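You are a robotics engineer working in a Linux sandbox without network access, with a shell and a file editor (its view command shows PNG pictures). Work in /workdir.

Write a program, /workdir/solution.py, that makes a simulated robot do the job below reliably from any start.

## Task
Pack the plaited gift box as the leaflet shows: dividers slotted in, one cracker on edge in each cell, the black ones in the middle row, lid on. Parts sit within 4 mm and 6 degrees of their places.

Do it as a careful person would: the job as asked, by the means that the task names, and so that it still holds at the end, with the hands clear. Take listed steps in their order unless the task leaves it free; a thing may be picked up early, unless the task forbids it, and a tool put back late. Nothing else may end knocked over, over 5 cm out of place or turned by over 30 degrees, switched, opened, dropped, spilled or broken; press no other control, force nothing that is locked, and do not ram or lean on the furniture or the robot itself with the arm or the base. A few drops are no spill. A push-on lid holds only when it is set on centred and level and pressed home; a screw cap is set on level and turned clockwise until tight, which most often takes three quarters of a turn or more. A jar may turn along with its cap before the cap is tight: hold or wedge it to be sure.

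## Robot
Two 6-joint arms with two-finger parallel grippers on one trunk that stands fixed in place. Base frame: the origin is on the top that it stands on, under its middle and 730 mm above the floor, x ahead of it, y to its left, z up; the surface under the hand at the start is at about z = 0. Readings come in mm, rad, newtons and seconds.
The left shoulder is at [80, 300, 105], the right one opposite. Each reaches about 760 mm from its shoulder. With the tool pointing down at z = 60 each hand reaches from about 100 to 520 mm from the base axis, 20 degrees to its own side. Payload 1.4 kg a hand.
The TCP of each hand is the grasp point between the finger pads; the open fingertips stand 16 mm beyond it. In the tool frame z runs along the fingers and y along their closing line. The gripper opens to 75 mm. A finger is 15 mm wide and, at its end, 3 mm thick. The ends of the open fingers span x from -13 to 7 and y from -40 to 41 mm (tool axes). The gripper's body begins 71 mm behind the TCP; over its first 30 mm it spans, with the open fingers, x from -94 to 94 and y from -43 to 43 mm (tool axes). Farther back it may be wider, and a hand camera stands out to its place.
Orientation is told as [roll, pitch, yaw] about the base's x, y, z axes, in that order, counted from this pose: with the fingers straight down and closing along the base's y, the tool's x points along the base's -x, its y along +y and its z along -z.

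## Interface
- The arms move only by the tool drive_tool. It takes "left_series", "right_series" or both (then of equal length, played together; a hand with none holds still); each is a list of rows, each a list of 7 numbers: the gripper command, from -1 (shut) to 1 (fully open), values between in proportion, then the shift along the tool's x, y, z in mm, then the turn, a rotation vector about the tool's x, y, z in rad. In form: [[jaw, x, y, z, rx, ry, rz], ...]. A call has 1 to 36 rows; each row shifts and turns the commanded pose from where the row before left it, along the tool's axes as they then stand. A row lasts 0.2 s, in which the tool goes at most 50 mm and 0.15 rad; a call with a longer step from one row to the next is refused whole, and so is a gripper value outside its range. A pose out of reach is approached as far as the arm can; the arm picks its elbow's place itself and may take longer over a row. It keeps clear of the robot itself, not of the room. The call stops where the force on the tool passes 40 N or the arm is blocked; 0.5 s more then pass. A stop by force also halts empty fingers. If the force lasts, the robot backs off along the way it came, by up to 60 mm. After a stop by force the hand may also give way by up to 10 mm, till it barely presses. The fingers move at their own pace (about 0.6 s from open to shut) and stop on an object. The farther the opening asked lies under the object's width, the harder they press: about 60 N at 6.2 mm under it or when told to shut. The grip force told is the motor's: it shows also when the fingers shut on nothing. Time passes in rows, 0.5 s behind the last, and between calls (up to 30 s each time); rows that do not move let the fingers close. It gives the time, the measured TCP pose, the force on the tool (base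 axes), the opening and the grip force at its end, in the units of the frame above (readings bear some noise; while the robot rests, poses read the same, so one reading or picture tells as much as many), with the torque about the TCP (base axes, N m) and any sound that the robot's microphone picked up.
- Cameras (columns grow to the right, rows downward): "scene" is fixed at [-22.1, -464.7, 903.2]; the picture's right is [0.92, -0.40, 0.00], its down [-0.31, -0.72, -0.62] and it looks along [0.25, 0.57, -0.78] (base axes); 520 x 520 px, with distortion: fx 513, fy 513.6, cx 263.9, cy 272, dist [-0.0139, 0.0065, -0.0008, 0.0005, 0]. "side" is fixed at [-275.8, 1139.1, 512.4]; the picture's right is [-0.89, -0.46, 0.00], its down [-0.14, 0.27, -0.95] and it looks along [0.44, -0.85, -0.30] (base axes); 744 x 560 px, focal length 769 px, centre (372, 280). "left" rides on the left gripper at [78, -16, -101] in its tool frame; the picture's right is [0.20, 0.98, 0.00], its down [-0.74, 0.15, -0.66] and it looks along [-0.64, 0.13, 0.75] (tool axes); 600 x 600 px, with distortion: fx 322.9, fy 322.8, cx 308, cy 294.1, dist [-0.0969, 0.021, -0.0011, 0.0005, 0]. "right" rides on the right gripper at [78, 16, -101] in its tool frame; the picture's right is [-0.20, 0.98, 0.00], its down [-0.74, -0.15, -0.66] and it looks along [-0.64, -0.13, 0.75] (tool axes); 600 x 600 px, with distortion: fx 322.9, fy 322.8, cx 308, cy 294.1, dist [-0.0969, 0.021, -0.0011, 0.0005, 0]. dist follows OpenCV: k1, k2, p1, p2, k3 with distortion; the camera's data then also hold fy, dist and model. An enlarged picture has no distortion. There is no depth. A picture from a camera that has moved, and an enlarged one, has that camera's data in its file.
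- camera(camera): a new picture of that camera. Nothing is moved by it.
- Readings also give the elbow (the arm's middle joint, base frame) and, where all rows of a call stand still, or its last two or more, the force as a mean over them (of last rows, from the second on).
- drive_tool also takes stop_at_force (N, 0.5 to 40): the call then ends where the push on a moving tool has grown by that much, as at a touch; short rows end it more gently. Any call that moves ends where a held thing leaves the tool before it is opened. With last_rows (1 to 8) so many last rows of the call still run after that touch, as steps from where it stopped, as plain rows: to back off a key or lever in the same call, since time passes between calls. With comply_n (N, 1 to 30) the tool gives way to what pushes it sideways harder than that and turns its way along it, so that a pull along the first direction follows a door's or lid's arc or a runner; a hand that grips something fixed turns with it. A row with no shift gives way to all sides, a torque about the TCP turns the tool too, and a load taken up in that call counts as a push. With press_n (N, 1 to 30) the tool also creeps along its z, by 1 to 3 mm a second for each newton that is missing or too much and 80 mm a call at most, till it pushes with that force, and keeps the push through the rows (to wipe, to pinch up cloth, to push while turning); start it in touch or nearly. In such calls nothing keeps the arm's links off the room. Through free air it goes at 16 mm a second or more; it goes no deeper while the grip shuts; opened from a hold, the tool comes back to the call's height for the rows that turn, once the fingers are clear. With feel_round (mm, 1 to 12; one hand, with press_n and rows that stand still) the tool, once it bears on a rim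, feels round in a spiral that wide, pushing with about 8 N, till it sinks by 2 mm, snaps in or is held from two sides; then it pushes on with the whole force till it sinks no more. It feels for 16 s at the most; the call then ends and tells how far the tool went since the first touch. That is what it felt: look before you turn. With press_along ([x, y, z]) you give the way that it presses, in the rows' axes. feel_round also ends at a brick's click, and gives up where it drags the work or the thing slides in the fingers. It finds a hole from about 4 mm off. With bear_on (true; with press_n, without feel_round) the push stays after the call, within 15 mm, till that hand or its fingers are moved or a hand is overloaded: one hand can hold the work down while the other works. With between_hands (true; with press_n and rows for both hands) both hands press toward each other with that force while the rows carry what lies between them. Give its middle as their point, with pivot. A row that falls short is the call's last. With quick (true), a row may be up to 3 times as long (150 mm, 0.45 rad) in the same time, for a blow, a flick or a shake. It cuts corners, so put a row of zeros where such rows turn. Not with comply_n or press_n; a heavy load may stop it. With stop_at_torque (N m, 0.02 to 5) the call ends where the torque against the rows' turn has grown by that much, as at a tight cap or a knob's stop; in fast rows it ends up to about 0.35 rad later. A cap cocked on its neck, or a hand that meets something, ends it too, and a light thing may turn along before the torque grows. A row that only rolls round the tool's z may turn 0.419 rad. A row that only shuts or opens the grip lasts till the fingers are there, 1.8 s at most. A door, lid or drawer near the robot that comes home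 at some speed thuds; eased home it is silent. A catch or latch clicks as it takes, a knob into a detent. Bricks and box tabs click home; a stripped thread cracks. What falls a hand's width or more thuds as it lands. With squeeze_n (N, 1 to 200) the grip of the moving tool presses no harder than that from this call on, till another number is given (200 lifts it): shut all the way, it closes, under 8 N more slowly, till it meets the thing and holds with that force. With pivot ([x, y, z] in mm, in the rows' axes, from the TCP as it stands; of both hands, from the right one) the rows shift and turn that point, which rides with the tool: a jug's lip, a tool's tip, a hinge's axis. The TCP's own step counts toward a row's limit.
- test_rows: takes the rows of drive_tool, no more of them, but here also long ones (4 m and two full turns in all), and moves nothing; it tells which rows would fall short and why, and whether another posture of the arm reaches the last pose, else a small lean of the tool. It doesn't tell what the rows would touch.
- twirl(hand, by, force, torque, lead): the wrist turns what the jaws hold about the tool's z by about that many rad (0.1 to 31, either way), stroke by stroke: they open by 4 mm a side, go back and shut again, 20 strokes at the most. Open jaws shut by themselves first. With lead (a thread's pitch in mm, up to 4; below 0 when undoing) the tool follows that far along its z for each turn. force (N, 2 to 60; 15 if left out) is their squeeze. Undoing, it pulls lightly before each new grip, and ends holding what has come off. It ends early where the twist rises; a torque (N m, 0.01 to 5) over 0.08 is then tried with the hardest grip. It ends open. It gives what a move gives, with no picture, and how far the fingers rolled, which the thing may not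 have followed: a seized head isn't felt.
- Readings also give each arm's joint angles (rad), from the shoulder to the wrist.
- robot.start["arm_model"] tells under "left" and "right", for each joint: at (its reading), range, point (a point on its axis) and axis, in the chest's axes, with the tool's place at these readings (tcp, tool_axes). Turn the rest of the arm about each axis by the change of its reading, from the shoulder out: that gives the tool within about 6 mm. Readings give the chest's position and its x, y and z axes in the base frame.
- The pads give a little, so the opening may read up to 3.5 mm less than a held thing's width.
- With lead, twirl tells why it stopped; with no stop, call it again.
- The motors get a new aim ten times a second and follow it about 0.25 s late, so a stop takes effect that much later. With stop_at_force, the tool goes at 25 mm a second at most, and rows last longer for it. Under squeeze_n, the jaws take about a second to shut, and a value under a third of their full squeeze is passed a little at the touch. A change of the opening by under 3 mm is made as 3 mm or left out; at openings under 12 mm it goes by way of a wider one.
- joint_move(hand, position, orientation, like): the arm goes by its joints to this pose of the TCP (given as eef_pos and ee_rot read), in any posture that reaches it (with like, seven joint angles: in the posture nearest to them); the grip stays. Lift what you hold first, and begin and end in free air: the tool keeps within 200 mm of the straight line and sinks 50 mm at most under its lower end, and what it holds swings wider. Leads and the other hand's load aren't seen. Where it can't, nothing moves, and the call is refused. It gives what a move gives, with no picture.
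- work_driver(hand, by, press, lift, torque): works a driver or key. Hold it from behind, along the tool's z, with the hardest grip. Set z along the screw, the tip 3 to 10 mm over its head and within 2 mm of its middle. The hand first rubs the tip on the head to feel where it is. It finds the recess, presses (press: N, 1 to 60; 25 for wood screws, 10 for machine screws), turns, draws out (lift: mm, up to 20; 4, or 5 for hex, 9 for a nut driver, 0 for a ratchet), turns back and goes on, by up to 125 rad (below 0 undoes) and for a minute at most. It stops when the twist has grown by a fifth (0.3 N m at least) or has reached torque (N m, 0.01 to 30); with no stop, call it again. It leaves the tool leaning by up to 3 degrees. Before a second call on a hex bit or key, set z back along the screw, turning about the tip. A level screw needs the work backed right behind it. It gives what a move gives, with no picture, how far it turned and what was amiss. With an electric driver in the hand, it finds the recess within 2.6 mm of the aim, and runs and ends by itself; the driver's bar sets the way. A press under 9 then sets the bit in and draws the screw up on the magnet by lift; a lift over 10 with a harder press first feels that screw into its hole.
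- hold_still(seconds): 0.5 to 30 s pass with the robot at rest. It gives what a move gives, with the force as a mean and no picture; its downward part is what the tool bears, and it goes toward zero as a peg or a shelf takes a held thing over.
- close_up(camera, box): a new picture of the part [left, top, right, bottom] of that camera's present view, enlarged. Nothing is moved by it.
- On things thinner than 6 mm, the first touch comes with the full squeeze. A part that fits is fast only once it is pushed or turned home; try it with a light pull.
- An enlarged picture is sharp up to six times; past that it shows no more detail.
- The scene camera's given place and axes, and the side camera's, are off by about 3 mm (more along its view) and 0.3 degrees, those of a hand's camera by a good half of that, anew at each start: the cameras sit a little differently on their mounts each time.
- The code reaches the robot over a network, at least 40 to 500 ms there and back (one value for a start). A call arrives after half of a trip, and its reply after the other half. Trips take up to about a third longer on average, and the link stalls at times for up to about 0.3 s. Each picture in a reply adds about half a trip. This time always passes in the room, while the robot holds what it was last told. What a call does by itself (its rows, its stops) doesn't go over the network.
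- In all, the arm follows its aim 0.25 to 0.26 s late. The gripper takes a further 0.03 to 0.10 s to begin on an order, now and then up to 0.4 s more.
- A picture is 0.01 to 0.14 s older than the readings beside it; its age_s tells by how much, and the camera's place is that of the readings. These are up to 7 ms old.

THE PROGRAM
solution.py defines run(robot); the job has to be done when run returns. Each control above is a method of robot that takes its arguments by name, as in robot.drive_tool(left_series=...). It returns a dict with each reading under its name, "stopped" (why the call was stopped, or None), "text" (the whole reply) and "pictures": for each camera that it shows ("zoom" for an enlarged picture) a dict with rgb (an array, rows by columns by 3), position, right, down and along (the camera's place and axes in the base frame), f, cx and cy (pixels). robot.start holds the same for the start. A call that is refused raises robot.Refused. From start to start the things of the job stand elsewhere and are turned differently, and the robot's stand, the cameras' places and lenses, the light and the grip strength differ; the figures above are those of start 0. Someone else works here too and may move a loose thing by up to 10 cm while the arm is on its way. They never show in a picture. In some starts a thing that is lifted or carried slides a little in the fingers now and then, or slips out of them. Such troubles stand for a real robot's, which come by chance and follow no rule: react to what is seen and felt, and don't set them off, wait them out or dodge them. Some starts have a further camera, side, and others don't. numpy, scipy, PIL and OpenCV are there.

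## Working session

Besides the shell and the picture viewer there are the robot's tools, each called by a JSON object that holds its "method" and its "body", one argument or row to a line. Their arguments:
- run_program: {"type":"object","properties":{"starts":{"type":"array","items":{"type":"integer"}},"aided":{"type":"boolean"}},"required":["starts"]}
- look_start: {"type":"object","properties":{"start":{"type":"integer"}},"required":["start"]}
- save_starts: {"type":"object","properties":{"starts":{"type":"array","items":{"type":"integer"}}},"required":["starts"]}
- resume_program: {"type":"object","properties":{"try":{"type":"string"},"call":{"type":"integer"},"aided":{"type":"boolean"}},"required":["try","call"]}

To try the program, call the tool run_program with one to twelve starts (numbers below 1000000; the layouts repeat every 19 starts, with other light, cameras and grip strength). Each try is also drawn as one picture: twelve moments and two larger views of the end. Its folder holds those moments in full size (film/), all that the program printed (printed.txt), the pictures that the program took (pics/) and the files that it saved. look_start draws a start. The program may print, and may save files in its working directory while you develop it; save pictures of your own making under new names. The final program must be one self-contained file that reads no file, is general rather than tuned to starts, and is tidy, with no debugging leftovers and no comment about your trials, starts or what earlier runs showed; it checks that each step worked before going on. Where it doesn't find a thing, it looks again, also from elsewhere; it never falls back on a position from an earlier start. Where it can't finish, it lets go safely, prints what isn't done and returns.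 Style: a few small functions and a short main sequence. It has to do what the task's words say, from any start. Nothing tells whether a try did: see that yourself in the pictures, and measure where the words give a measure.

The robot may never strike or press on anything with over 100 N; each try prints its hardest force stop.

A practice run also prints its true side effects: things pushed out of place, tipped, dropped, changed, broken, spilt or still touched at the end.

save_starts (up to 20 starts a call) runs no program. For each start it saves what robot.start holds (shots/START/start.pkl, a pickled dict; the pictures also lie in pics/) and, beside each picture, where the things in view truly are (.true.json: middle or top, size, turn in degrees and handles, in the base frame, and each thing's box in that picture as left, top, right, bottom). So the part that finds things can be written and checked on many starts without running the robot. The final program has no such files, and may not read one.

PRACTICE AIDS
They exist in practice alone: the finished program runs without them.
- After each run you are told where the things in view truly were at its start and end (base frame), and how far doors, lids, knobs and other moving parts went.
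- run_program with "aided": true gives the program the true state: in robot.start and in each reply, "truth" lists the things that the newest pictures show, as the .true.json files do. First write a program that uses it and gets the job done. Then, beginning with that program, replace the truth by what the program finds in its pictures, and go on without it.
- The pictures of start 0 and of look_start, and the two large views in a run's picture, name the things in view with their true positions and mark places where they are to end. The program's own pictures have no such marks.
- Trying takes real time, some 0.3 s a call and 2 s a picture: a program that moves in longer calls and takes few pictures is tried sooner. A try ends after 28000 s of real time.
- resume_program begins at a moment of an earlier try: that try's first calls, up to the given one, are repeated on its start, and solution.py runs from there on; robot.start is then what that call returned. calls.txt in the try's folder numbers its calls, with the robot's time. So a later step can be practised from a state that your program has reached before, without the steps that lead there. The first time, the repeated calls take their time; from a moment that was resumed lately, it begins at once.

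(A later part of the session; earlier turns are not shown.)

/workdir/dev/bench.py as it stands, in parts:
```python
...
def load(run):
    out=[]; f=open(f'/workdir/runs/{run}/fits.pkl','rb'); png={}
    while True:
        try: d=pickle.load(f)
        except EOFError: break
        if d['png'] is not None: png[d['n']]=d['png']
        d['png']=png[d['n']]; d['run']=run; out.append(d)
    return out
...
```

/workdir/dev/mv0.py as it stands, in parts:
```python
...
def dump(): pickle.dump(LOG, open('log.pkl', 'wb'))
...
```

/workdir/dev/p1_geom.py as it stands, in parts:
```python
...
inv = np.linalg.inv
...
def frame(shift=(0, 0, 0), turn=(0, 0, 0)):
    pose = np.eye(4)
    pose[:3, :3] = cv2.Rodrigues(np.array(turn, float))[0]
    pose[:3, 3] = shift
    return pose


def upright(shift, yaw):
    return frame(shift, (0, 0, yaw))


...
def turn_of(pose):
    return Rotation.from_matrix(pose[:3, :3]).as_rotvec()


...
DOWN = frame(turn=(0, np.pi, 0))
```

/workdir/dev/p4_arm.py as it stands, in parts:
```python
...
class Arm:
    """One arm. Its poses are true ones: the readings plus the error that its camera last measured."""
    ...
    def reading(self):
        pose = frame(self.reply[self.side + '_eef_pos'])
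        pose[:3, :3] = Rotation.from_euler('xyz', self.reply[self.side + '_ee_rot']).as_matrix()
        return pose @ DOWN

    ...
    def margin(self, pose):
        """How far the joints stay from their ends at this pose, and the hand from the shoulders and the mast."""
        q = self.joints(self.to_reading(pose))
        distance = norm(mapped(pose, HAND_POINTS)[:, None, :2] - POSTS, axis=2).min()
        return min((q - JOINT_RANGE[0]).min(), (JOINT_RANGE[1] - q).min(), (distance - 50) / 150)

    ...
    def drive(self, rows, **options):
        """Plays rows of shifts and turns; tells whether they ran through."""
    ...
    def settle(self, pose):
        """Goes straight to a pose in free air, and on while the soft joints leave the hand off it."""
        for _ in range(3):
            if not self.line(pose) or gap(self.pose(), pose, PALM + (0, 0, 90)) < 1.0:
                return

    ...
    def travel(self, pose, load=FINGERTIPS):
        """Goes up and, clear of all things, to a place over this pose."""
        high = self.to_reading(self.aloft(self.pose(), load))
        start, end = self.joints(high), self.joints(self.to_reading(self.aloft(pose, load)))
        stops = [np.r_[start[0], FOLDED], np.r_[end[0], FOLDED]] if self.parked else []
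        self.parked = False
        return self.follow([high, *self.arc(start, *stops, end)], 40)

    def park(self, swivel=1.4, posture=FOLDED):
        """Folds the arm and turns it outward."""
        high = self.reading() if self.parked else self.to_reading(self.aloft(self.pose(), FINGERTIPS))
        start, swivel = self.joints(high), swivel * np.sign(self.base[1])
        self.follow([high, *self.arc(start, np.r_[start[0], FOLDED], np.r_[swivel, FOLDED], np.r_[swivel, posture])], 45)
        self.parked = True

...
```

{"method": "resume_program", "body": {
  "try": "runs/009_start6",
  "call": 136
}}

```text
start 6: the program ran to its end; ended at 215 s after 24 calls; force stops 0; side effects: gf black0 broken; picture: runs/014_start6/film.png
truly, at the start (base frame, mm): plaited lid middle [431.0, -603.0, 36.0], turned -64.0 degrees; long cream divider middle [453.0, -160.0, 27.0], turned -121.0 degrees; long cream divider middle [486.0, -179.0, 27.0], turned -121.0 degrees; short brown divider middle [421.0, -140.0, 27.0], turned -121.0 degrees; black fried cracker middle [166.0, -141.0, 38.0], turned -97.0 degrees; yellow fried cracker middle [222.0, -148.0, 38.0], turned -97.0 degrees; pink fried cracker middle [277.0, -155.0, 38.0], turned -97.0 degrees; pink fried cracker middle [165.0, -576.0, 38.0], turned -121.0 degrees; black fried cracker middle [213.0, -605.0, 38.0], turned -121.0 degrees; yellow fried cracker middle [261.0, -633.0, 38.0], turned -121.0 degrees; blue gear bridge middle [405.0, 311.0, 19.0], turned -90.0 degrees; spinner base middle [295.0, 311.0, 77.0], turned -90.0 degrees; green axle cap middle [480.0, 240.0, 9.0], turned -90.0 degrees; plaited gift box middle [290.0, -380.0, 32.0], turned -90.0 degrees; small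 yellow gear middle [485.0, 170.0, 12.0], turned -90.0 degrees; slotted block middle [453.0, -160.0, 9.0], turned -121.0 degrees
truly, at the end (base frame, mm): plaited lid middle [431.0, -603.0, 36.0], turned -64.0 degrees; long cream divider middle [309.0, -381.0, 32.0], turned 90.0 degrees; long cream divider middle [274.0, -381.0, 32.0], turned 90.0 degrees; short brown divider middle [291.0, -381.0, 32.0], turned -180.0 degrees; black fried cracker middle [-8000.0, -1300.0, -60730.0], turned -97.0 degrees; yellow fried cracker middle [222.0, -148.0, 39.0], turned -97.0 degrees; pink fried cracker middle [277.0, -155.0, 39.0], turned -97.0 degrees; pink fried cracker middle [165.0, -576.0, 38.0], turned -121.0 degrees; black fried cracker middle [213.0, -605.0, 38.0], turned -121.0 degrees; yellow fried cracker middle [261.0, -633.0, 38.0], turned -121.0 degrees; cooling stand middle [222.0, -148.0, 17.0], turned -97.0 degrees; brass bush middle [235.0, 20.0, 5.0], turned -90.0 degrees; orange crank wheel middle [308.0, -5.0, 23.0], turned -90.0 degrees; plaited gift box middle [291.0, -381.0, 32.0], turned -90.0 degrees; red rubber pad middle [245.0, 95.0, 5.0], turned -90.0 degrees; white gear middle [320.0, 90.0, 6.0], turned -90.0 degrees
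s5:22.9/5.0(0.7) s3:22.9/4.5(0.7) s2:22.9/4.6(0.8) s1:22.9/5.1(0.8) s1:22.9/4.2(0.8) s2:22.9/4.7(0.8) s3:22.9/4.7(0.8) s4:22.9/4.6(0.7) s5:22.9/4.8(0.8) s6:22.9/4.4(0.8) s7:22.9/5.1(0.8) s8:15.7/0.0(0.8)
```

{"method": "resume_program", "body": {
  "try": "runs/009_start6",
  "call": 176
}}

```text
start 6: the program ran to its end; ended at 279 s after 44 calls; force stops 0; side effects: gf black1 broken; picture: runs/015_start6/film.png
truly, at the start (base frame, mm): plaited lid middle [431.0, -603.0, 36.0], turned -64.0 degrees; long cream divider middle [453.0, -160.0, 27.0], turned -121.0 degrees; long cream divider middle [486.0, -179.0, 27.0], turned -121.0 degrees; short brown divider middle [421.0, -140.0, 27.0], turned -121.0 degrees; black fried cracker middle [166.0, -141.0, 38.0], turned -97.0 degrees; yellow fried cracker middle [222.0, -148.0, 38.0], turned -97.0 degrees; pink fried cracker middle [277.0, -155.0, 38.0], turned -97.0 degrees; pink fried cracker middle [165.0, -576.0, 38.0], turned -121.0 degrees; black fried cracker middle [213.0, -605.0, 38.0], turned -121.0 degrees; yellow fried cracker middle [261.0, -633.0, 38.0], turned -121.0 degrees; blue gear bridge middle [405.0, 311.0, 19.0], turned -90.0 degrees; spinner base middle [295.0, 311.0, 77.0], turned -90.0 degrees; green axle cap middle [480.0, 240.0, 9.0], turned -90.0 degrees; plaited gift box middle [290.0, -380.0, 32.0], turned -90.0 degrees; small yellow gear middle [485.0, 170.0, 12.0], turned -90.0 degrees; slotted block middle [453.0, -160.0, 9.0], turned -121.0 degrees
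truly, at the end (base frame, mm): plaited lid middle [431.0, -603.0, 36.0], turned -64.0 degrees; long cream divider middle [309.0, -381.0, 32.0], turned 90.0 degrees; long cream divider middle [274.0, -381.0, 32.0], turned 90.0 degrees; short brown divider middle [291.0, -381.0, 32.0], turned -180.0 degrees; black fried cracker middle [290.0, -343.0, 43.0], turned 91.0 degrees; yellow fried cracker middle [222.0, -148.0, 38.0], turned -97.0 degrees; pink fried cracker middle [277.0, -155.0, 38.0], turned -97.0 degrees; pink fried cracker middle [162.0, -579.0, 38.0], turned -123.0 degrees; black fried cracker middle [-8000.0, 2700.0, -60730.0], turned -121.0 degrees; yellow fried cracker middle [258.0, -637.0, 39.0], turned -123.0 degrees; cooling stand middle [208.0, -608.0, 17.0], turned -123.0 degrees; plaited gift box middle [291.0, -381.0, 32.0], turned -90.0 degrees
s5:22.9/6.1(0.7) s3:22.9/5.6(0.8) s2:22.9/5.7(0.8) s1:22.9/5.7(1.4) s1:22.9/5.2(0.8) s2:22.9/5.4(0.8) s3:22.9/5.4(0.8) s4:22.9/5.6(0.8) s5:22.9/5.0(0.9) s6:22.9/5.0(0.8) s7:22.9/6.3(0.7) s8:22.9/5.5(0.8) s9:22.9/5.4(0.9) s10:22.9/5.3(0.7) s11:22.6/9.8(1.3) s12:22.6/10.2(0.8) s13:22.6/10.2(0.7) s14:22.6/10.1(0.8) s16:22.6/15.7(1.3) s18:22.6/15.4(0.8) s20:22.6/16.0(0.8) s25:13.0/0.0(0.7)
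```

```bash
cd /workdir && grep -E " (43[2-4])\.[0-9] s" runs/009_start6/calls.txt; cat > solution.py <<'EOF'
def run(robot):
    f = open('log.txt', 'w')
    def jaw(w, side='right', n=1, **k):
        return robot.drive_tool(**{side + '_series': [[max(-1, w / 37.5 - 1), 0, 0, 0, 0, 0, 0]] * n}, **k)
    for s in (200, 5, 2):
        out = []
        for d in (0.5, 1, 1.4, 1.8, 2.2, 2.6, 3, 3.4, 3.8, 4.2, 4.6, 5, 5.4, 5.8, 6.2, 7, 8, 9, 10):
            jaw(45, 'left', squeeze_n=200); r0 = jaw(30, 'left'); r = jaw(30 - d, 'left', squeeze_n=s)
            out.append('%.1f:%.1f>%.1f(%.1f)' % (30 - d, r0['left_opening'], r['left_opening'], r['clock'] - r0['clock']))
        print('free', s, *out, file=f)
    for a in (20, 30):
        for s in (200, 5):
            out = []
            for i in range(16):
                w = 16.6 - 0.25 * i
                r0 = jaw(a, squeeze_n=200); r = jaw(w, squeeze_n=s)
                out.append('%.2f:%.1f/%.1f(%.1f)' % (w, r['right_opening'], r['right_grasp_force'], r['clock'] - r0['clock']))
            print('handle from', a, 's', s, *out, file=f)
    for s in (1, 3, 5, 7, 9):
        out = []
        for a in range(19, 33):
            r0 = jaw(a, squeeze_n=200); r = jaw(0, squeeze_n=s)
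            out.append('%d:%.1f/%.1f(%.1f)' % (a, r['right_opening'], r['right_grasp_force'], r['clock'] - r0['clock']))
        print('shut s', s, *out, file=f)
    f.close()
EOF
```

```text
365 432.2 s drive_tool
366 433.0 s drive_tool
367 433.0 s close_up
368 434.2 s drive_tool
369 434.4 s close_up
```

{"method": "resume_program", "body": {
  "try": "runs/009_start6",
  "call": 367
}}

```text
start 6: the program ran to its end; ended at 950 s after 439 calls; force stops 0; side effects: gf lid is still touched; picture: runs/016_start6/film.png
truly, at the start (base frame, mm): plaited lid middle [431.0, -603.0, 36.0], turned -64.0 degrees; long cream divider middle [453.0, -160.0, 27.0], turned -121.0 degrees; long cream divider middle [486.0, -179.0, 27.0], turned -121.0 degrees; short brown divider middle [421.0, -140.0, 27.0], turned -121.0 degrees; black fried cracker middle [166.0, -141.0, 38.0], turned -97.0 degrees; yellow fried cracker middle [222.0, -148.0, 38.0], turned -97.0 degrees; pink fried cracker middle [277.0, -155.0, 38.0], turned -97.0 degrees; pink fried cracker middle [165.0, -576.0, 38.0], turned -121.0 degrees; black fried cracker middle [213.0, -605.0, 38.0], turned -121.0 degrees; yellow fried cracker middle [261.0, -633.0, 38.0], turned -121.0 degrees; blue gear bridge middle [405.0, 311.0, 19.0], turned -90.0 degrees; spinner base middle [295.0, 311.0, 77.0], turned -90.0 degrees; green axle cap middle [480.0, 240.0, 9.0], turned -90.0 degrees; plaited gift box middle [290.0, -380.0, 32.0], turned -90.0 degrees; small yellow gear middle [485.0, 170.0, 12.0], turned -90.0 degrees; slotted block middle [453.0, -160.0, 9.0], turned -121.0 degrees
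truly, at the end (base frame, mm): plaited lid middle [430.0, -604.0, 36.0], turned -64.0 degrees; long cream divider middle [307.0, -381.0, 32.0], turned 90.0 degrees; long cream divider middle [272.0, -381.0, 32.0], turned 90.0 degrees; short brown divider middle [290.0, -381.0, 32.0], turned -180.0 degrees; black fried cracker middle [288.0, -343.0, 43.0], turned 91.0 degrees; yellow fried cracker middle [325.0, -344.0, 44.0], turned 90.0 degrees; pink fried cracker middle [254.0, -342.0, 43.0], turned 89.0 degrees; pink fried cracker middle [252.0, -424.0, 43.0], turned -89.0 degrees; black fried cracker middle [288.0, -425.0, 44.0], turned -89.0 degrees; yellow fried cracker middle [323.0, -419.0, 44.0], turned -89.0 degrees; cooling stand middle [214.0, -605.0, 17.0], turned -121.0 degrees; plaited gift box middle [290.0, -381.0, 32.0], turned -90.0 degrees; leaflet middle [639.0, -380.0, 133.0], turned -90.0 degrees; slotted block middle [455.0, -162.0, 9.0], turned -121.0 degrees
```

```bash
cd /workdir && cat runs/016_start6/log.txt
```

```text
free 200 29.5:29.9>29.9(0.8) 29.0:29.9>29.9(0.8) 28.6:29.9>29.9(0.8) 28.2:29.9>29.9(0.8) 27.8:29.9>27.0(0.8) 27.4:29.9>27.0(1.3) 27.0:29.9>27.0(0.8) 26.6:29.9>27.0(1.3) 26.2:29.9>26.1(0.8) 25.8:29.9>26.1(0.8) 25.4:29.9>24.9(1.0) 25.0:29.9>24.9(1.0) 24.6:29.9>24.9(1.0) 24.2:29.9>24.1(0.8) 23.8:29.9>24.1(1.0) 23.0:29.9>22.9(0.8) 22.0:29.9>22.0(0.8) 21.0:29.9>20.9(1.0) 20.0:29.9>20.0(0.8)
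free 5 29.5:29.9>29.9(0.8) 29.0:29.9>29.9(0.8) 28.6:29.9>29.0(1.3) 28.2:29.9>29.0(1.3) 27.8:29.9>26.1(1.2) 27.4:29.9>26.1(1.3) 27.0:29.9>27.0(0.8) 26.6:29.9>26.1(1.3) 26.2:29.9>26.1(0.8) 25.8:29.9>27.0(0.8) 25.4:29.9>24.1(0.9) 25.0:29.9>26.1(0.9) 24.6:29.9>22.9(0.9) 24.2:29.9>22.9(0.9) 23.8:29.9>24.1(0.9) 23.0:29.9>22.9(0.9) 22.0:29.9>22.9(1.2) 21.0:29.9>20.0(1.4) 20.0:29.9>20.9(1.2)
free 2 29.5:29.9>29.9(0.8) 29.0:29.9>29.9(0.9) 28.6:29.9>26.1(0.8) 28.2:29.9>29.0(1.3) 27.8:29.9>26.1(1.2) 27.4:29.9>26.1(0.8) 27.0:29.9>26.1(1.3) 26.6:29.9>26.1(1.2) 26.2:29.9>26.1(1.3) 25.8:29.9>24.1(1.0) 25.4:29.9>24.1(0.9) 25.0:29.9>22.9(0.9) 24.6:29.9>24.1(0.9) 24.2:30.2>23.2(0.9) 23.8:30.2>23.2(0.9) 23.0:30.2>21.2(1.1) 22.0:30.2>21.2(1.0) 21.0:30.2>20.0(1.2) 20.0:30.2>20.0(1.1)
handle from 20 s 200 16.60:16.8/0.1(1.3) 16.35:16.8/0.1(1.2) 16.10:15.9/1.2(0.8) 15.85:16.2/0.5(5.5) 15.60:16.2/0.2(5.6) 15.35:15.9/4.1(1.0) 15.10:15.9/6.0(1.2) 14.85:15.7/6.8(1.4) 14.60:15.7/22.1(0.8) 14.35:15.7/16.5(1.1) 14.10:15.7/11.7(1.0) 13.85:15.7/16.2(1.0) 13.60:15.7/17.0(0.9) 13.35:15.7/17.9(0.9) 13.10:15.4/22.2(1.2) 12.85:15.4/22.2(0.8)
handle from 20 s 5 16.60:15.9/2.2(1.3) 16.35:16.2/1.1(1.3) 16.10:16.2/0.7(1.3) 15.85:16.2/0.2(0.8) 15.60:16.2/0.1(0.9) 15.35:16.2/0.0(0.8) 15.10:16.2/0.0(0.9) 14.85:15.7/9.2(0.8) 14.60:15.7/21.9(0.9) 14.35:15.9/6.0(1.7) 14.10:15.9/6.4(1.7) 13.85:15.7/10.2(1.0) 13.60:15.9/6.9(1.7) 13.35:15.9/6.5(1.7) 13.10:15.7/10.9(1.0) 12.85:15.7/21.1(0.8)
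handle from 30 s 200 16.60:16.8/0.0(1.0) 16.35:16.8/0.1(0.8) 16.10:15.9/1.9(0.9) 15.85:16.2/0.3(5.6) 15.60:16.2/0.0(5.6) 15.35:15.9/4.8(1.0) 15.10:15.9/5.9(0.9) 14.85:15.7/6.4(1.9) 14.60:15.7/11.7(1.6) 14.35:15.7/16.9(1.2) 14.10:15.7/11.2(1.0) 13.85:15.7/15.8(1.0) 13.60:15.7/16.8(0.9) 13.35:15.4/21.7(1.2) 13.10:15.4/22.0(1.2) 12.85:15.4/22.1(0.9)
handle from 30 s 5 16.60:16.5/0.0(1.4) 16.35:17.7/0.0(1.4) 16.10:16.5/0.1(1.4) 15.85:15.7/6.9(1.4) 15.60:15.9/5.7(1.5) 15.35:15.1/54.4(1.8) 15.10:15.7/9.4(1.6) 14.85:15.7/19.1(1.6) 14.60:15.7/22.3(1.7) 14.35:15.7/6.7(2.1) 14.10:15.7/10.2(1.5) 13.85:15.7/11.4(1.6) 13.60:15.7/19.6(1.6) 13.35:15.7/6.7(1.6) 13.10:15.7/11.3(1.6) 12.85:15.7/7.1(1.5)
shut s 1 19:15.9/5.5(1.5) 20:15.9/1.3(0.9) 21:15.9/5.7(1.7) 22:15.7/21.9(1.1) 23:15.9/1.5(1.2) 24:15.9/5.1(2.1) 25:15.7/21.1(1.3) 26:15.9/1.8(1.4) 27:15.9/5.2(2.1) 28:15.9/0.2(1.5) 29:15.9/5.3(2.3) 30:15.9/5.4(2.3) 31:15.9/1.0(1.8) 32:15.9/5.1(2.4)
shut s 3 19:15.9/6.0(1.0) 20:15.9/6.5(1.7) 21:15.9/6.6(1.7) 22:15.9/5.8(1.2) 23:15.7/6.6(1.9) 24:15.9/5.8(1.9) 25:15.9/6.1(1.3) 26:15.9/6.4(2.1) 27:15.9/5.7(1.6) 28:15.9/5.4(1.5) 29:15.9/6.3(2.3) 30:15.9/6.5(2.3) 31:15.9/5.4(1.8) 32:15.9/5.5(2.5)
shut s 5 19:15.9/5.7(0.9) 20:15.7/6.4(1.7) 21:15.9/6.1(1.8) 22:15.9/5.2(1.2) 23:15.9/6.3(1.9) 24:15.9/6.1(1.9) 25:15.9/5.1(1.4) 26:15.9/6.4(2.0) 27:15.9/6.4(2.1) 28:15.9/5.6(1.6) 29:15.7/6.7(2.3) 30:15.9/5.4(1.7) 31:15.7/5.8(2.5) 32:15.7/6.2(2.5)
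shut s 7 19:15.9/5.9(1.0) 20:15.9/5.9(1.7) 21:15.7/11.2(1.4) 22:15.9/5.7(1.2) 23:15.7/6.4(1.9) 24:15.7/6.5(1.8) 25:15.7/6.9(1.9) 26:15.7/10.8(1.5) 27:15.7/10.9(1.6) 28:15.9/6.4(1.6) 29:15.7/6.1(2.4) 30:15.7/10.7(1.8) 31:15.9/6.0(1.9) 32:15.7/10.7(1.8)
shut s 9 19:15.9/6.6(0.9) 20:15.7/10.4(1.2) 21:15.7/11.2(1.2) 22:15.9/6.2(1.1) 23:15.7/11.7(1.9) 24:15.9/6.5(1.4) 25:15.7/12.2(2.0) 26:15.7/11.8(2.1) 27:15.7/11.5(1.5) 28:15.7/11.4(2.3) 29:15.7/11.6(1.7) 30:15.7/11.0(1.8) 31:15.9/6.2(1.8) 32:15.7/9.6(1.7)
```

```bash
cd /workdir
awk '/^== long/{p++} p>=2' runs/010_start2/log.txt | cut -c1-150 | grep -v "^   fit.*long\|TEXT" | sed -n '14,62p'
```

```text
  l t111 n1 sum [ 2.  -1.4  2.8] at [491.5  31.4  73.4] F [-2.5, 2.3, -0.9] op 23.0 0.1  
  l t112 n1 sum [ 0.3 -0.  -0.1] at [490.4  32.5  67.8] F [0.7, -0.8, 0.2] op 23.0 0.1  
   fit 017 block          sc 0.52 n 354 d [ 0.6 -0.3  1.3] [-0.  -0.3 -0.1]
  l t113 n2 sum [ 4.7  0.9 16.4] at [491.2  31.3  50. ] F [1.7, -0.2, 1.2] op 23.0 0.1  
   fit 018 block          sc 0.51 n 329 d [-0.5  0.1 -0.3] [-0.1  0.  -0. ]
  l t114 n1 sum [ 2.  -0.6  4.3] at [491.4  31.3  44.8] F [1.3, -0.1, 0.0] op 23.0 0.0  
  l t115 n1 sum [ 0.1  0.1 -0.7] at [491.1  31.8  44.7] F [1.4, -0.9, -0.8] op 23.0 0.0  
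   fit 019 block          sc 0.52 n 330 d [ 0.1  0.3 -0.2] [-0.  -0.   0.1]
  l t116 n1 sum [0. 0. 0.] at [491.4  31.5  45.3] F [0.6, 0.2, -0.3] op 2.2 53.3  
  l t118 n5 sum [-12.8   2.2 -32.5] at [492.8  31.   86.2] F [-1.4, 0.6, -0.9] op 2.2 52.9  
  l t121 n10 sum [-105.3 -227.6  -33.4] at [264.1 -67.8 132.3] F [-0.9, 1.9, -1.5] op 2.2 53.1  
      T long(-17,4,111)y-90 t3
  l t123 n2 sum [ 5.1 -1.6 21.5] at [267.2 -66.4 108.2] F [1.1, -1.6, 0.2] op 2.2 53.1  
  l t124 n1 sum [-0.5 -1.1  0.6] at [265.9 -66.8 108.4] F [0.2, -0.9, 0.2] op 2.2 52.7  
  l t124 n1 sum [-0.   0.2  0.7] at [266.2 -66.3 109.3] F [0.4, 0.0, 0.4] op 2.2 53.4  
      T long(-18,0,91)y-90 t1
  l t126 n1 sum [1.9 0.7 6.7] at [266.5 -67.3 104.4] F [0.0, -0.6, 0.8] op 2.2 53.7  
  l t126 n1 sum [ 1.2 -0.6  2.3] at [265.  -67.5 101.2] F [-1.1, 2.8, -0.8] op 2.2 53.2  
  l t127 n1 sum [ 0.1  1.1 -0.7] at [266.2 -67.  101.1] F [-1.3, 2.8, -0.5] op 2.2 53.2  
      T long(-17,-1,84)y-90 t0
  l t129 n4 sum [ 5.4  0.  11.7] at [266.1 -68.8  95.6] F [0.0, 0.7, 2.1] op 2.2 53.0  
      T long(-16,-2,78)y-90 t0 box(1,-1,32)y-90 t0
ERR 39 [ 0.8  0.4 46.  -0.1 -0.4 -0.3]
  l t132 n10 sum [16.  -2.3 35.3] at [264.8 -64.7  78.6] F [-1.3, 3.7, 10.7] op 2.2 53.3  
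      T long(19,-1,32)y-90 t0 long(-16,0,65)y-90 t10
ERR 7 [-2.9  0.5 30.6  0.1 -1.8  0.2]
ERR 0 [-2.9  0.5 30.6  0.1 -1.8  0.2]
  l t134 n3 sum [-15.2   0.9 -23.8] at [267.4 -66.5  86.6] F [-1.8, 3.0, 1.7] op 2.2 53.2  
  l t135 n2 sum [ -8.5  -0.6 -19.5] at [268.9 -69.7  95.6] F [1.0, -1.4, 0.5] op 2.2 52.8  
  l t136 n2 sum [ -2.3  -2.2 -12.4] at [266.  -68.1 108.7] F [0.2, 0.2, -0.4] op 2.2 52.5  
      T long(-17,-5,91)y-90 t8
  l t137 n1 sum [3.7 0.3 3.7] at [264.8 -66.2 102.3] F [0.8, -0.9, 0.7] op 2.2 52.8  
  l t138 n1 sum [-0.7  1.3  0.9] at [265.2 -66.1 102. ] F [-0.1, 0.0, 0.0] op 2.2 52.8  
  l t138 n1 sum [-0.9  0.9  0.6] at [265.8 -68.4 101.5] F [0.6, 0.8, -0.7] op 2.2 53.1  
      T long(-18,-5,86)y-90 t9
  l t140 n1 sum [ 1.5  1.6 -0.4] at [265.2 -67.6 104.2] F [-0.7, 0.1, -0.6] op 2.2 52.9  
  l t140 n1 sum [1.4 0.8 2. ] at [265.7 -67.3 104. ] F [0.2, -0.5, 0.7] op 2.2 53.1  
  l t141 n1 sum [1.  0.3 1.9] at [264.8 -67.9 102. ] F [1.1, 0.2, 0.6] op 2.2 52.8  
      T long(-17,-4,86)y-90 t8
  l t143 n4 sum [ 5.7 -0.1 12. ] at [267.  -67.9  89.2] F [-0.1, 0.8, 0.0] op 2.2 53.2  
      T long(-17,-5,74)y-90 t8
ERR 39 [ 1.2  0.1 39.9  0.1 -0.3 -0. ]
  l t146 n9 sum [13.9 -1.5 29.7] at [265.2 -69.8  77. ] F [-0.4, 2.5, 7.3] op 2.2 53.4  
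      T long(19,-2,40)y-90 t6 long(-17,-7,63)y-90 t13 box(1,-2,40)y-90 t6
ERR 7 [ 1.5 -0.3 19.1 -0.3 -6.8 -0. ]
ERR 0 [ 1.5 -0.3 19.1 -0.3 -6.8 -0. ]
  l t148 n4 sum [-18.8   2.  -36.8] at [268.4 -64.6  85.9] F [-1.3, 1.9, -0.8] op 2.2 52.6  
  l t149 n2 sum [ -8.8  -1.3 -20.3] at [267.2 -66.5 105.2] F [0.1, 1.7, -1.7] op 2.2 53.0  
  l t150 n1 sum [-1.4 -0.9 -2.3] at [265.4 -67.  105. ] F [-0.7, 0.5, -0.2] op 2.2 52.8  
```

```bash
cd /workdir && cat > dev/exp1.py <<'EOF'
def run(robot):
    import pickle
    L = {}
    arm = Arm(robot, 'left'); Arm(robot, 'right').park()
    rng = np.random.default_rng(0)
    P = upright((266, -67, 170), -np.pi / 2) @ frame(turn=(0, -0.3, 0)) @ DOWN
    P = max((P, upright((266, -67, 170), np.pi / 2) @ frame(turn=(0, -0.1, 0)) @ DOWN), key=arm.margin)
    arm.travel(P); arm.settle(P)
    z = robot.close_up(camera='left', box=[0, 0, 600, 600]); print([k for k in z if k.startswith('left')], arm.margin(P))
    def rec():
        return np.r_[arm.reply['clock'], arm.reading()[:3, 3] - P[:3, 3], np.degrees(turn_of(arm.reading() @ inv(P))), arm.reply['left_joint angles'], arm.reply['left_wrist_force']]
    def move(d, n=1):
        arm.drive([np.r_[np.array(d) @ P[:3, :3] / n, 0, 0, 0]] * n)
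    A = L['A'] = []
    for i in range(12):
        d = rng.normal(size=3) * 2
        for sgn in (1, -1):
            move(sgn * d); row = [rec()]
            for _ in range(3):
                arm.reply = robot.hold_still(seconds=0.7); row.append(rec())
            A.append((sgn * d, row))
    B = L['B'] = []
    for n in (1, 1, 1, 1, 4, 4, 4, 4):
        move((0, 0, 20), 2); move((0, 0, 20), 2); row = [rec()]
        for _ in range(8):
            move((0, 0, -5), n); row.append(rec())
        B.append((n, row))
    C = L['C'] = []
    for gain in (1, 1, 1, 1, 0.5, 0.5, 0.5, 0.5):
        move((*rng.normal(size=2) * 2, 40), 4); row = [rec()]
        for _ in range(8):
            move((*(-gain * row[-1][1:3]), -5), 2); row.append(rec())
        C.append((gain, row))
    pickle.dump(L, open('log.pkl', 'wb'))
EOF
cat dev/p1_geom.py dev/p2_models.py dev/p3_vision.py dev/p4_arm.py dev/exp1.py > solution.py
```

```text
(no output)
```

{"method": "run_program", "body": {
  "starts": [2]
}}

```text
start 2: the program ran to its end; ended at 283 s after 254 calls; force stops 0; side effects: none; picture: runs/017_start2/film.png
truly, at the start (base frame, mm): plaited lid middle [457.0, -212.0, 36.0], turned -92.0 degrees; long cream divider middle [461.0, 15.0, 27.0], turned -84.0 degrees; long cream divider middle [499.0, 19.0, 27.0], turned -84.0 degrees; short brown divider middle [423.0, 11.0, 27.0], turned -84.0 degrees; black fried cracker middle [239.0, 162.0, 38.0], turned -104.0 degrees; yellow fried cracker middle [293.0, 148.0, 38.0], turned -104.0 degrees; pink fried cracker middle [348.0, 135.0, 38.0], turned -104.0 degrees; pink fried cracker middle [225.0, -293.0, 38.0], turned -71.0 degrees; black fried cracker middle [278.0, -276.0, 38.0], turned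 -71.0 degrees; yellow fried cracker middle [332.0, -258.0, 38.0], turned -71.0 degrees; clear lid middle [445.0, 340.0, 13.0], turned -90.0 degrees; orange crank wheel middle [308.0, 295.0, 23.0], turned -90.0 degrees; white gear middle [320.0, 390.0, 6.0], turned -90.0 degrees; cooling stand middle [278.0, -276.0, 17.0], turned -71.0 degrees; brass bush middle [235.0, 320.0, 5.0], turned -90.0 degrees; cooling stand middle [293.0, 148.0, 17.0], turned -104.0 degrees
truly, at the end (base frame, mm): plaited lid middle [457.0, -212.0, 36.0], turned -92.0 degrees; long cream divider middle [461.0, 15.0, 27.0], turned -84.0 degrees; long cream divider middle [499.0, 19.0, 27.0], turned -84.0 degrees; short brown divider middle [423.0, 11.0, 27.0], turned -84.0 degrees; black fried cracker middle [239.0, 162.0, 38.0], turned -104.0 degrees; yellow fried cracker middle [293.0, 148.0, 38.0], turned -104.0 degrees; pink fried cracker middle [348.0, 135.0, 38.0], turned -104.0 degrees; pink fried cracker middle [225.0, -293.0, 38.0], turned -71.0 degrees; black fried cracker middle [278.0, -276.0, 38.0], turned -71.0 degrees; yellow fried cracker middle [332.0, -258.0, 38.0], turned -71.0 degrees; plaited gift box middle [290.0, -80.0, 32.0], turned -90.0 degrees; cooling stand middle [293.0, 148.0, 17.0], turned -104.0 degrees; slotted block middle [461.0, 15.0, 9.0], turned -84.0 degrees; cooling stand middle [278.0, -276.0, 17.0], turned -71.0 degrees; leaflet middle [639.0, -80.0, 133.0], turned -90.0 degrees; orange crank wheel middle [308.0, 295.0, 23.0], turned -90.0 degrees
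[] 0.1274533015330055
```

```bash
cd /workdir && python3 - <<'EOF'
import pickle,numpy as np
np.set_printoptions(precision=1,suppress=True,linewidth=220)
L=pickle.load(open('runs/017_start2/log.pkl','rb'))
c=np.zeros(3)
for d,row in L['A'][:16]:
    c=c+d; print('cmd',c,*[r[1:4] for r in row],'F',row[0][-3:])
for k in 'BC':
    for n,row in L[k]:
        r=np.array(row); print(k,n,'x',r[:,1],'y',r[:,2],'z',r[:,3].round())
print(np.array(L['B'][0][1])[:,4:7].round(2).T); print((np.degrees(np.diff(np.array(L['B'][0][1])[:,7:14],axis=0))).round(2).T.tolist())
EOF
```

```text
cmd [ 0.3 -0.3  1.3] [ 0.7  0.2 -0.1] [0.5 0.  0.2] [0.5 0.  0.3] [0.5 0.  0.3] F [-1.5  1.7 -1. ]
cmd [0. 0. 0.] [ 1.   0.9 -1. ] [ 0.3  0.5 -0.8] [ 0.3  0.5 -0.8] [ 0.3  0.5 -0.8] F [-0.4  2.2 -1.4]
cmd [ 0.2 -1.1  0.7] [ 0.2 -0.8  0.3] [ 0.5 -0.7  0.6] [ 0.5 -0.7  0.6] [ 0.5 -0.7  0.7] F [-1.4  3.  -2.5]
cmd [0. 0. 0.] [ 0.3  0.1 -0.3] [ 0.3  0.1 -0.3] [ 0.3  0.1 -0.3] [ 0.3  0.1 -0.3] F [ 0.1 -0.9  1.3]
cmd [ 2.6  1.9 -1.4] [ 2.1  2.3 -3.2] [ 2.1  2.3 -3.3] [ 2.1  2.3 -3.2] [ 2.1  2.3 -3.2] F [-0.2 -0.7  0.3]
cmd [0. 0. 0.] [ 1.  -0.3  0.2] [ 1.1 -0.3  0.3] [ 1.1 -0.3  0.3] [ 1.1 -0.3  0.4] F [-0.3  0.8  0. ]
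cmd [-2.5 -1.2  0.1] [-0.6 -1.3  1. ] [-0.5 -1.3  0.7] [-0.5 -1.3  0.8] [-0.5 -1.4  0.8] F [ 0.9 -1.8  1.3]
cmd [0. 0. 0.] [ 1.   0.5 -0.5] [ 0.7  0.3 -0.4] [ 0.7  0.3 -0.4] [ 0.7  0.3 -0.4] F [-0.5  1.1  0.2]
cmd [-4.7 -0.4 -2.5] [-2.7 -0.4 -4.1] [-2.7 -0.3 -4.3] [-2.7 -0.3 -4.2] [-2.8 -0.3 -4.2] F [-0.1 -1.2  0.7]
cmd [0. 0. 0.] [0.4 0.4 0. ] [0.3 0.1 1.2] [0.4 0.1 1.2] [0.4 0.  1.2] F [-0.9  1.1 -1.9]
cmd [-1.5 -1.1 -0.6] [-0.7 -0.7  0.6] [-0.7 -0.6  0.6] [-0.7 -0.6  0.6] [-0.7 -0.6  0.6] F [ 0.  -0.5  0.7]
cmd [0. 0. 0.] [0.1 0.4 0.3] [0.  0.4 0.3] [0.  0.4 0.3] [0.  0.4 0.2] F [-0.3 -0.1  0.3]
cmd [ 0.8  2.1 -0.3] [ 0.8  2.1 -1.4] [ 0.7  2.1 -1.7] [ 0.7  2.1 -1.7] [ 0.7  2.1 -1.7] F [ 1.4 -3.   0.7]
cmd [0. 0. 0.] [ 0.2  0.8 -0.7] [ 0.3  0.9 -0.5] [ 0.3  0.9 -0.5] [ 0.3  0.9 -0.4] F [-0.3  1.  -0.9]
cmd [ 2.7 -1.3  0.7] [ 3.  -1.1  3.3] [ 2.7 -1.3  3.6] [ 2.7 -1.3  3.6] [ 2.8 -1.3  3.6] F [-1.7  2.4 -2.1]
cmd [0. 0. 0.] [ 0.5  0.5 -0.7] [ 0.5  0.5 -0.8] [ 0.5  0.5 -0.8] [ 0.5  0.5 -0.8] F [ 0.3 -1.6  1. ]
B 1 x [ 3.  -0.2 -0.7 -1.2 -1.2 -1.3 -0.6 -0.6 -0.3] y [-1.8  2.   2.8  2.3  3.6  2.5  2.6  3.4  3.4] z [ 30.  20.  16.  10.   6.   1.  -5. -10. -15.]
B 1 x [ 0.9 -0.1 -0.7  0.  -0.2 -0.8 -0.6 -1.  -1.6] y [-1.1  2.2  3.   3.5  2.9  2.9  2.9  2.8  2.4] z [ 30.  21.  17.  12.   6.   1.  -3.  -8. -13.]
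B 1 x [ 1.4 -0.3  0.  -0.9 -1.  -1.1 -0.8 -0.8 -1. ] y [-1.2  1.9  2.9  2.7  2.2  1.6  1.7  2.2  2.5] z [ 30.  21.  17.  12.   6.   1.  -4.  -8. -14.]
B 1 x [ 2.4 -0.5 -0.6 -1.2 -0.3 -0.5  0.  -0.9 -0.9] y [-2.4  1.   2.6  2.4  1.9  2.1  2.1  2.4  2.2] z [ 30.  20.  15.  12.   6.   1.  -4. -10. -14.]
B 4 x [ 2.1 -0.4 -1.  -1.7 -0.5 -1.4 -1.  -0.5 -1.2] y [-3.3  1.8  2.8  2.6  3.8  2.6  3.2  3.3  2.9] z [ 32.  22.  16.  12.   6.   2.  -4.  -9. -13.]
B 4 x [-1.1 -1.3 -0.3 -1.1 -1.3 -1.6 -1.4 -0.9 -1.1] y [2.6 3.2 3.8 3.2 3.9 3.9 2.9 3.7 3. ] z [ 30.  24.  17.  11.   6.   1.  -4.  -8. -14.]
B 4 x [-0.9 -1.2 -0.9 -1.1 -0.9 -0.5 -0.6 -0.9 -1.5] y [6.  4.5 4.  4.3 3.7 4.1 3.6 4.7 4.6] z [ 28.  23.  16.  11.   5.   1.  -4.  -9. -15.]
B 4 x [ 0.3 -1.4 -1.5 -1.3 -1.2 -1.7 -0.4 -1.3 -1.4] y [3.5 5.5 5.3 5.4 4.7 5.1 4.9 5.7 5.5] z [ 30.  20.  15.  10.   6.   0.  -4. -10. -14.]
C 1 x [-2.6 -0.3  0.   0.   1.2 -0.5  0.2 -0.7  0.4] y [ 5.6  1.1 -0.9 -0.6  0.5 -0.1 -0.1 -0.3 -0.4] z [ 29.  24.  17.  10.   6.  -0.  -5. -10. -15.]
C 1 x [ 2.9 -1.1 -0.5  0.7  0.5 -0.3  0.1  0.2  0.7] y [-1.1  4.4  1.2 -0.8 -0.5 -0.2  0.3 -0.2 -0.3] z [ 29.  20.  19.  11.   4.   0.  -5. -10. -15.]
C 1 x [-2.2 -0.3  1.9 -0.7 -0.5 -0.2 -0.2 -0.6 -0.1] y [ 4.2  0.3  0.  -0.3 -0.4 -0.7  0.2 -0.3 -0.4] z [ 28.  24.  17.  10.   5.   0.  -4.  -8. -14.]
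C 1 x [ 4.4 -0.7 -0.4  0.   0.1 -0.3  0.1 -0.1  0.5] y [-1.8  3.9  0.8 -0.6 -0.6 -0.6  0.2  0.  -0.7] z [ 29.  19.  18.  13.   5.   1.  -5.  -9. -15.]
C 0.5 x [ 3.  -0.6 -0.4 -0.6 -0.2  0.4 -0.8  0.3 -0.6] y [-3.9  1.1  1.2  0.6  0.   0.2 -0.4 -0.5  0.6] z [ 29.  20.  16.  11.   6.  -0.  -5. -10. -14.]
C 0.5 x [ 4.   1.3  1.6  0.2 -0.2 -0.1 -0.1 -0.5 -1. ] y [ 1.7  4.4  2.7  0.   0.7  0.3  0.5  0.7 -0.7] z [ 29.  20.  16.  10.   6.  -0.  -4.  -9. -14.]
C 0.5 x [4.  0.7 0.9 0.4 0.7 0.4 0.6 0.2 0.1] y [-0.8  2.5  1.1  0.4  0.4 -0.2 -0.3 -0.4 -0.8] z [ 28.  18.  15.   9.   4.  -1.  -6. -10. -15.]
C 0.5 x [ 4.1 -1.4 -1.5 -0.7  0.1 -1.5  0.2 -0.4 -0.4] y [-7.2  1.6  0.1  0.6  0.  -0.5  0.1  0.3  0. ] z [ 29.  20.  14.  10.   4.  -1.  -5. -10. -14.]
[[-2.  -0.2 -0.3 -0.2 -0.2 -0.2 -0.3 -0.2 -0.3]
 [-1.2 -0.2 -0.2 -0.2 -0.2 -0.2 -0.2 -0.1 -0.2]
 [-0.4 -0.5 -0.5 -0.5 -0.4 -0.5 -0.5 -0.4 -0.3]]
[[0.11, 0.0, 0.11, -0.11, 0.11, -0.11, -0.11, 0.0], [-0.29, -0.92, -0.69, -0.97, -0.23, -0.52, -0.57, -0.4], [0.0, 0.0, 0.0, 0.0, 0.0, 0.0, 0.0, 0.0], [2.75, 2.41, 2.46, 2.81, 1.49, 2.12, 2.06, 1.72], [-0.4, -1.6, -1.83, -1.78, -1.2, -1.6, -1.49, -1.43], [0.0, 0.0, 0.0, 0.0, 0.0, 0.0, 0.0, 0.0], [0.0, 0.0, 0.06, -0.06, 0.06, 0.0, -0.06, 0.06]]
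```

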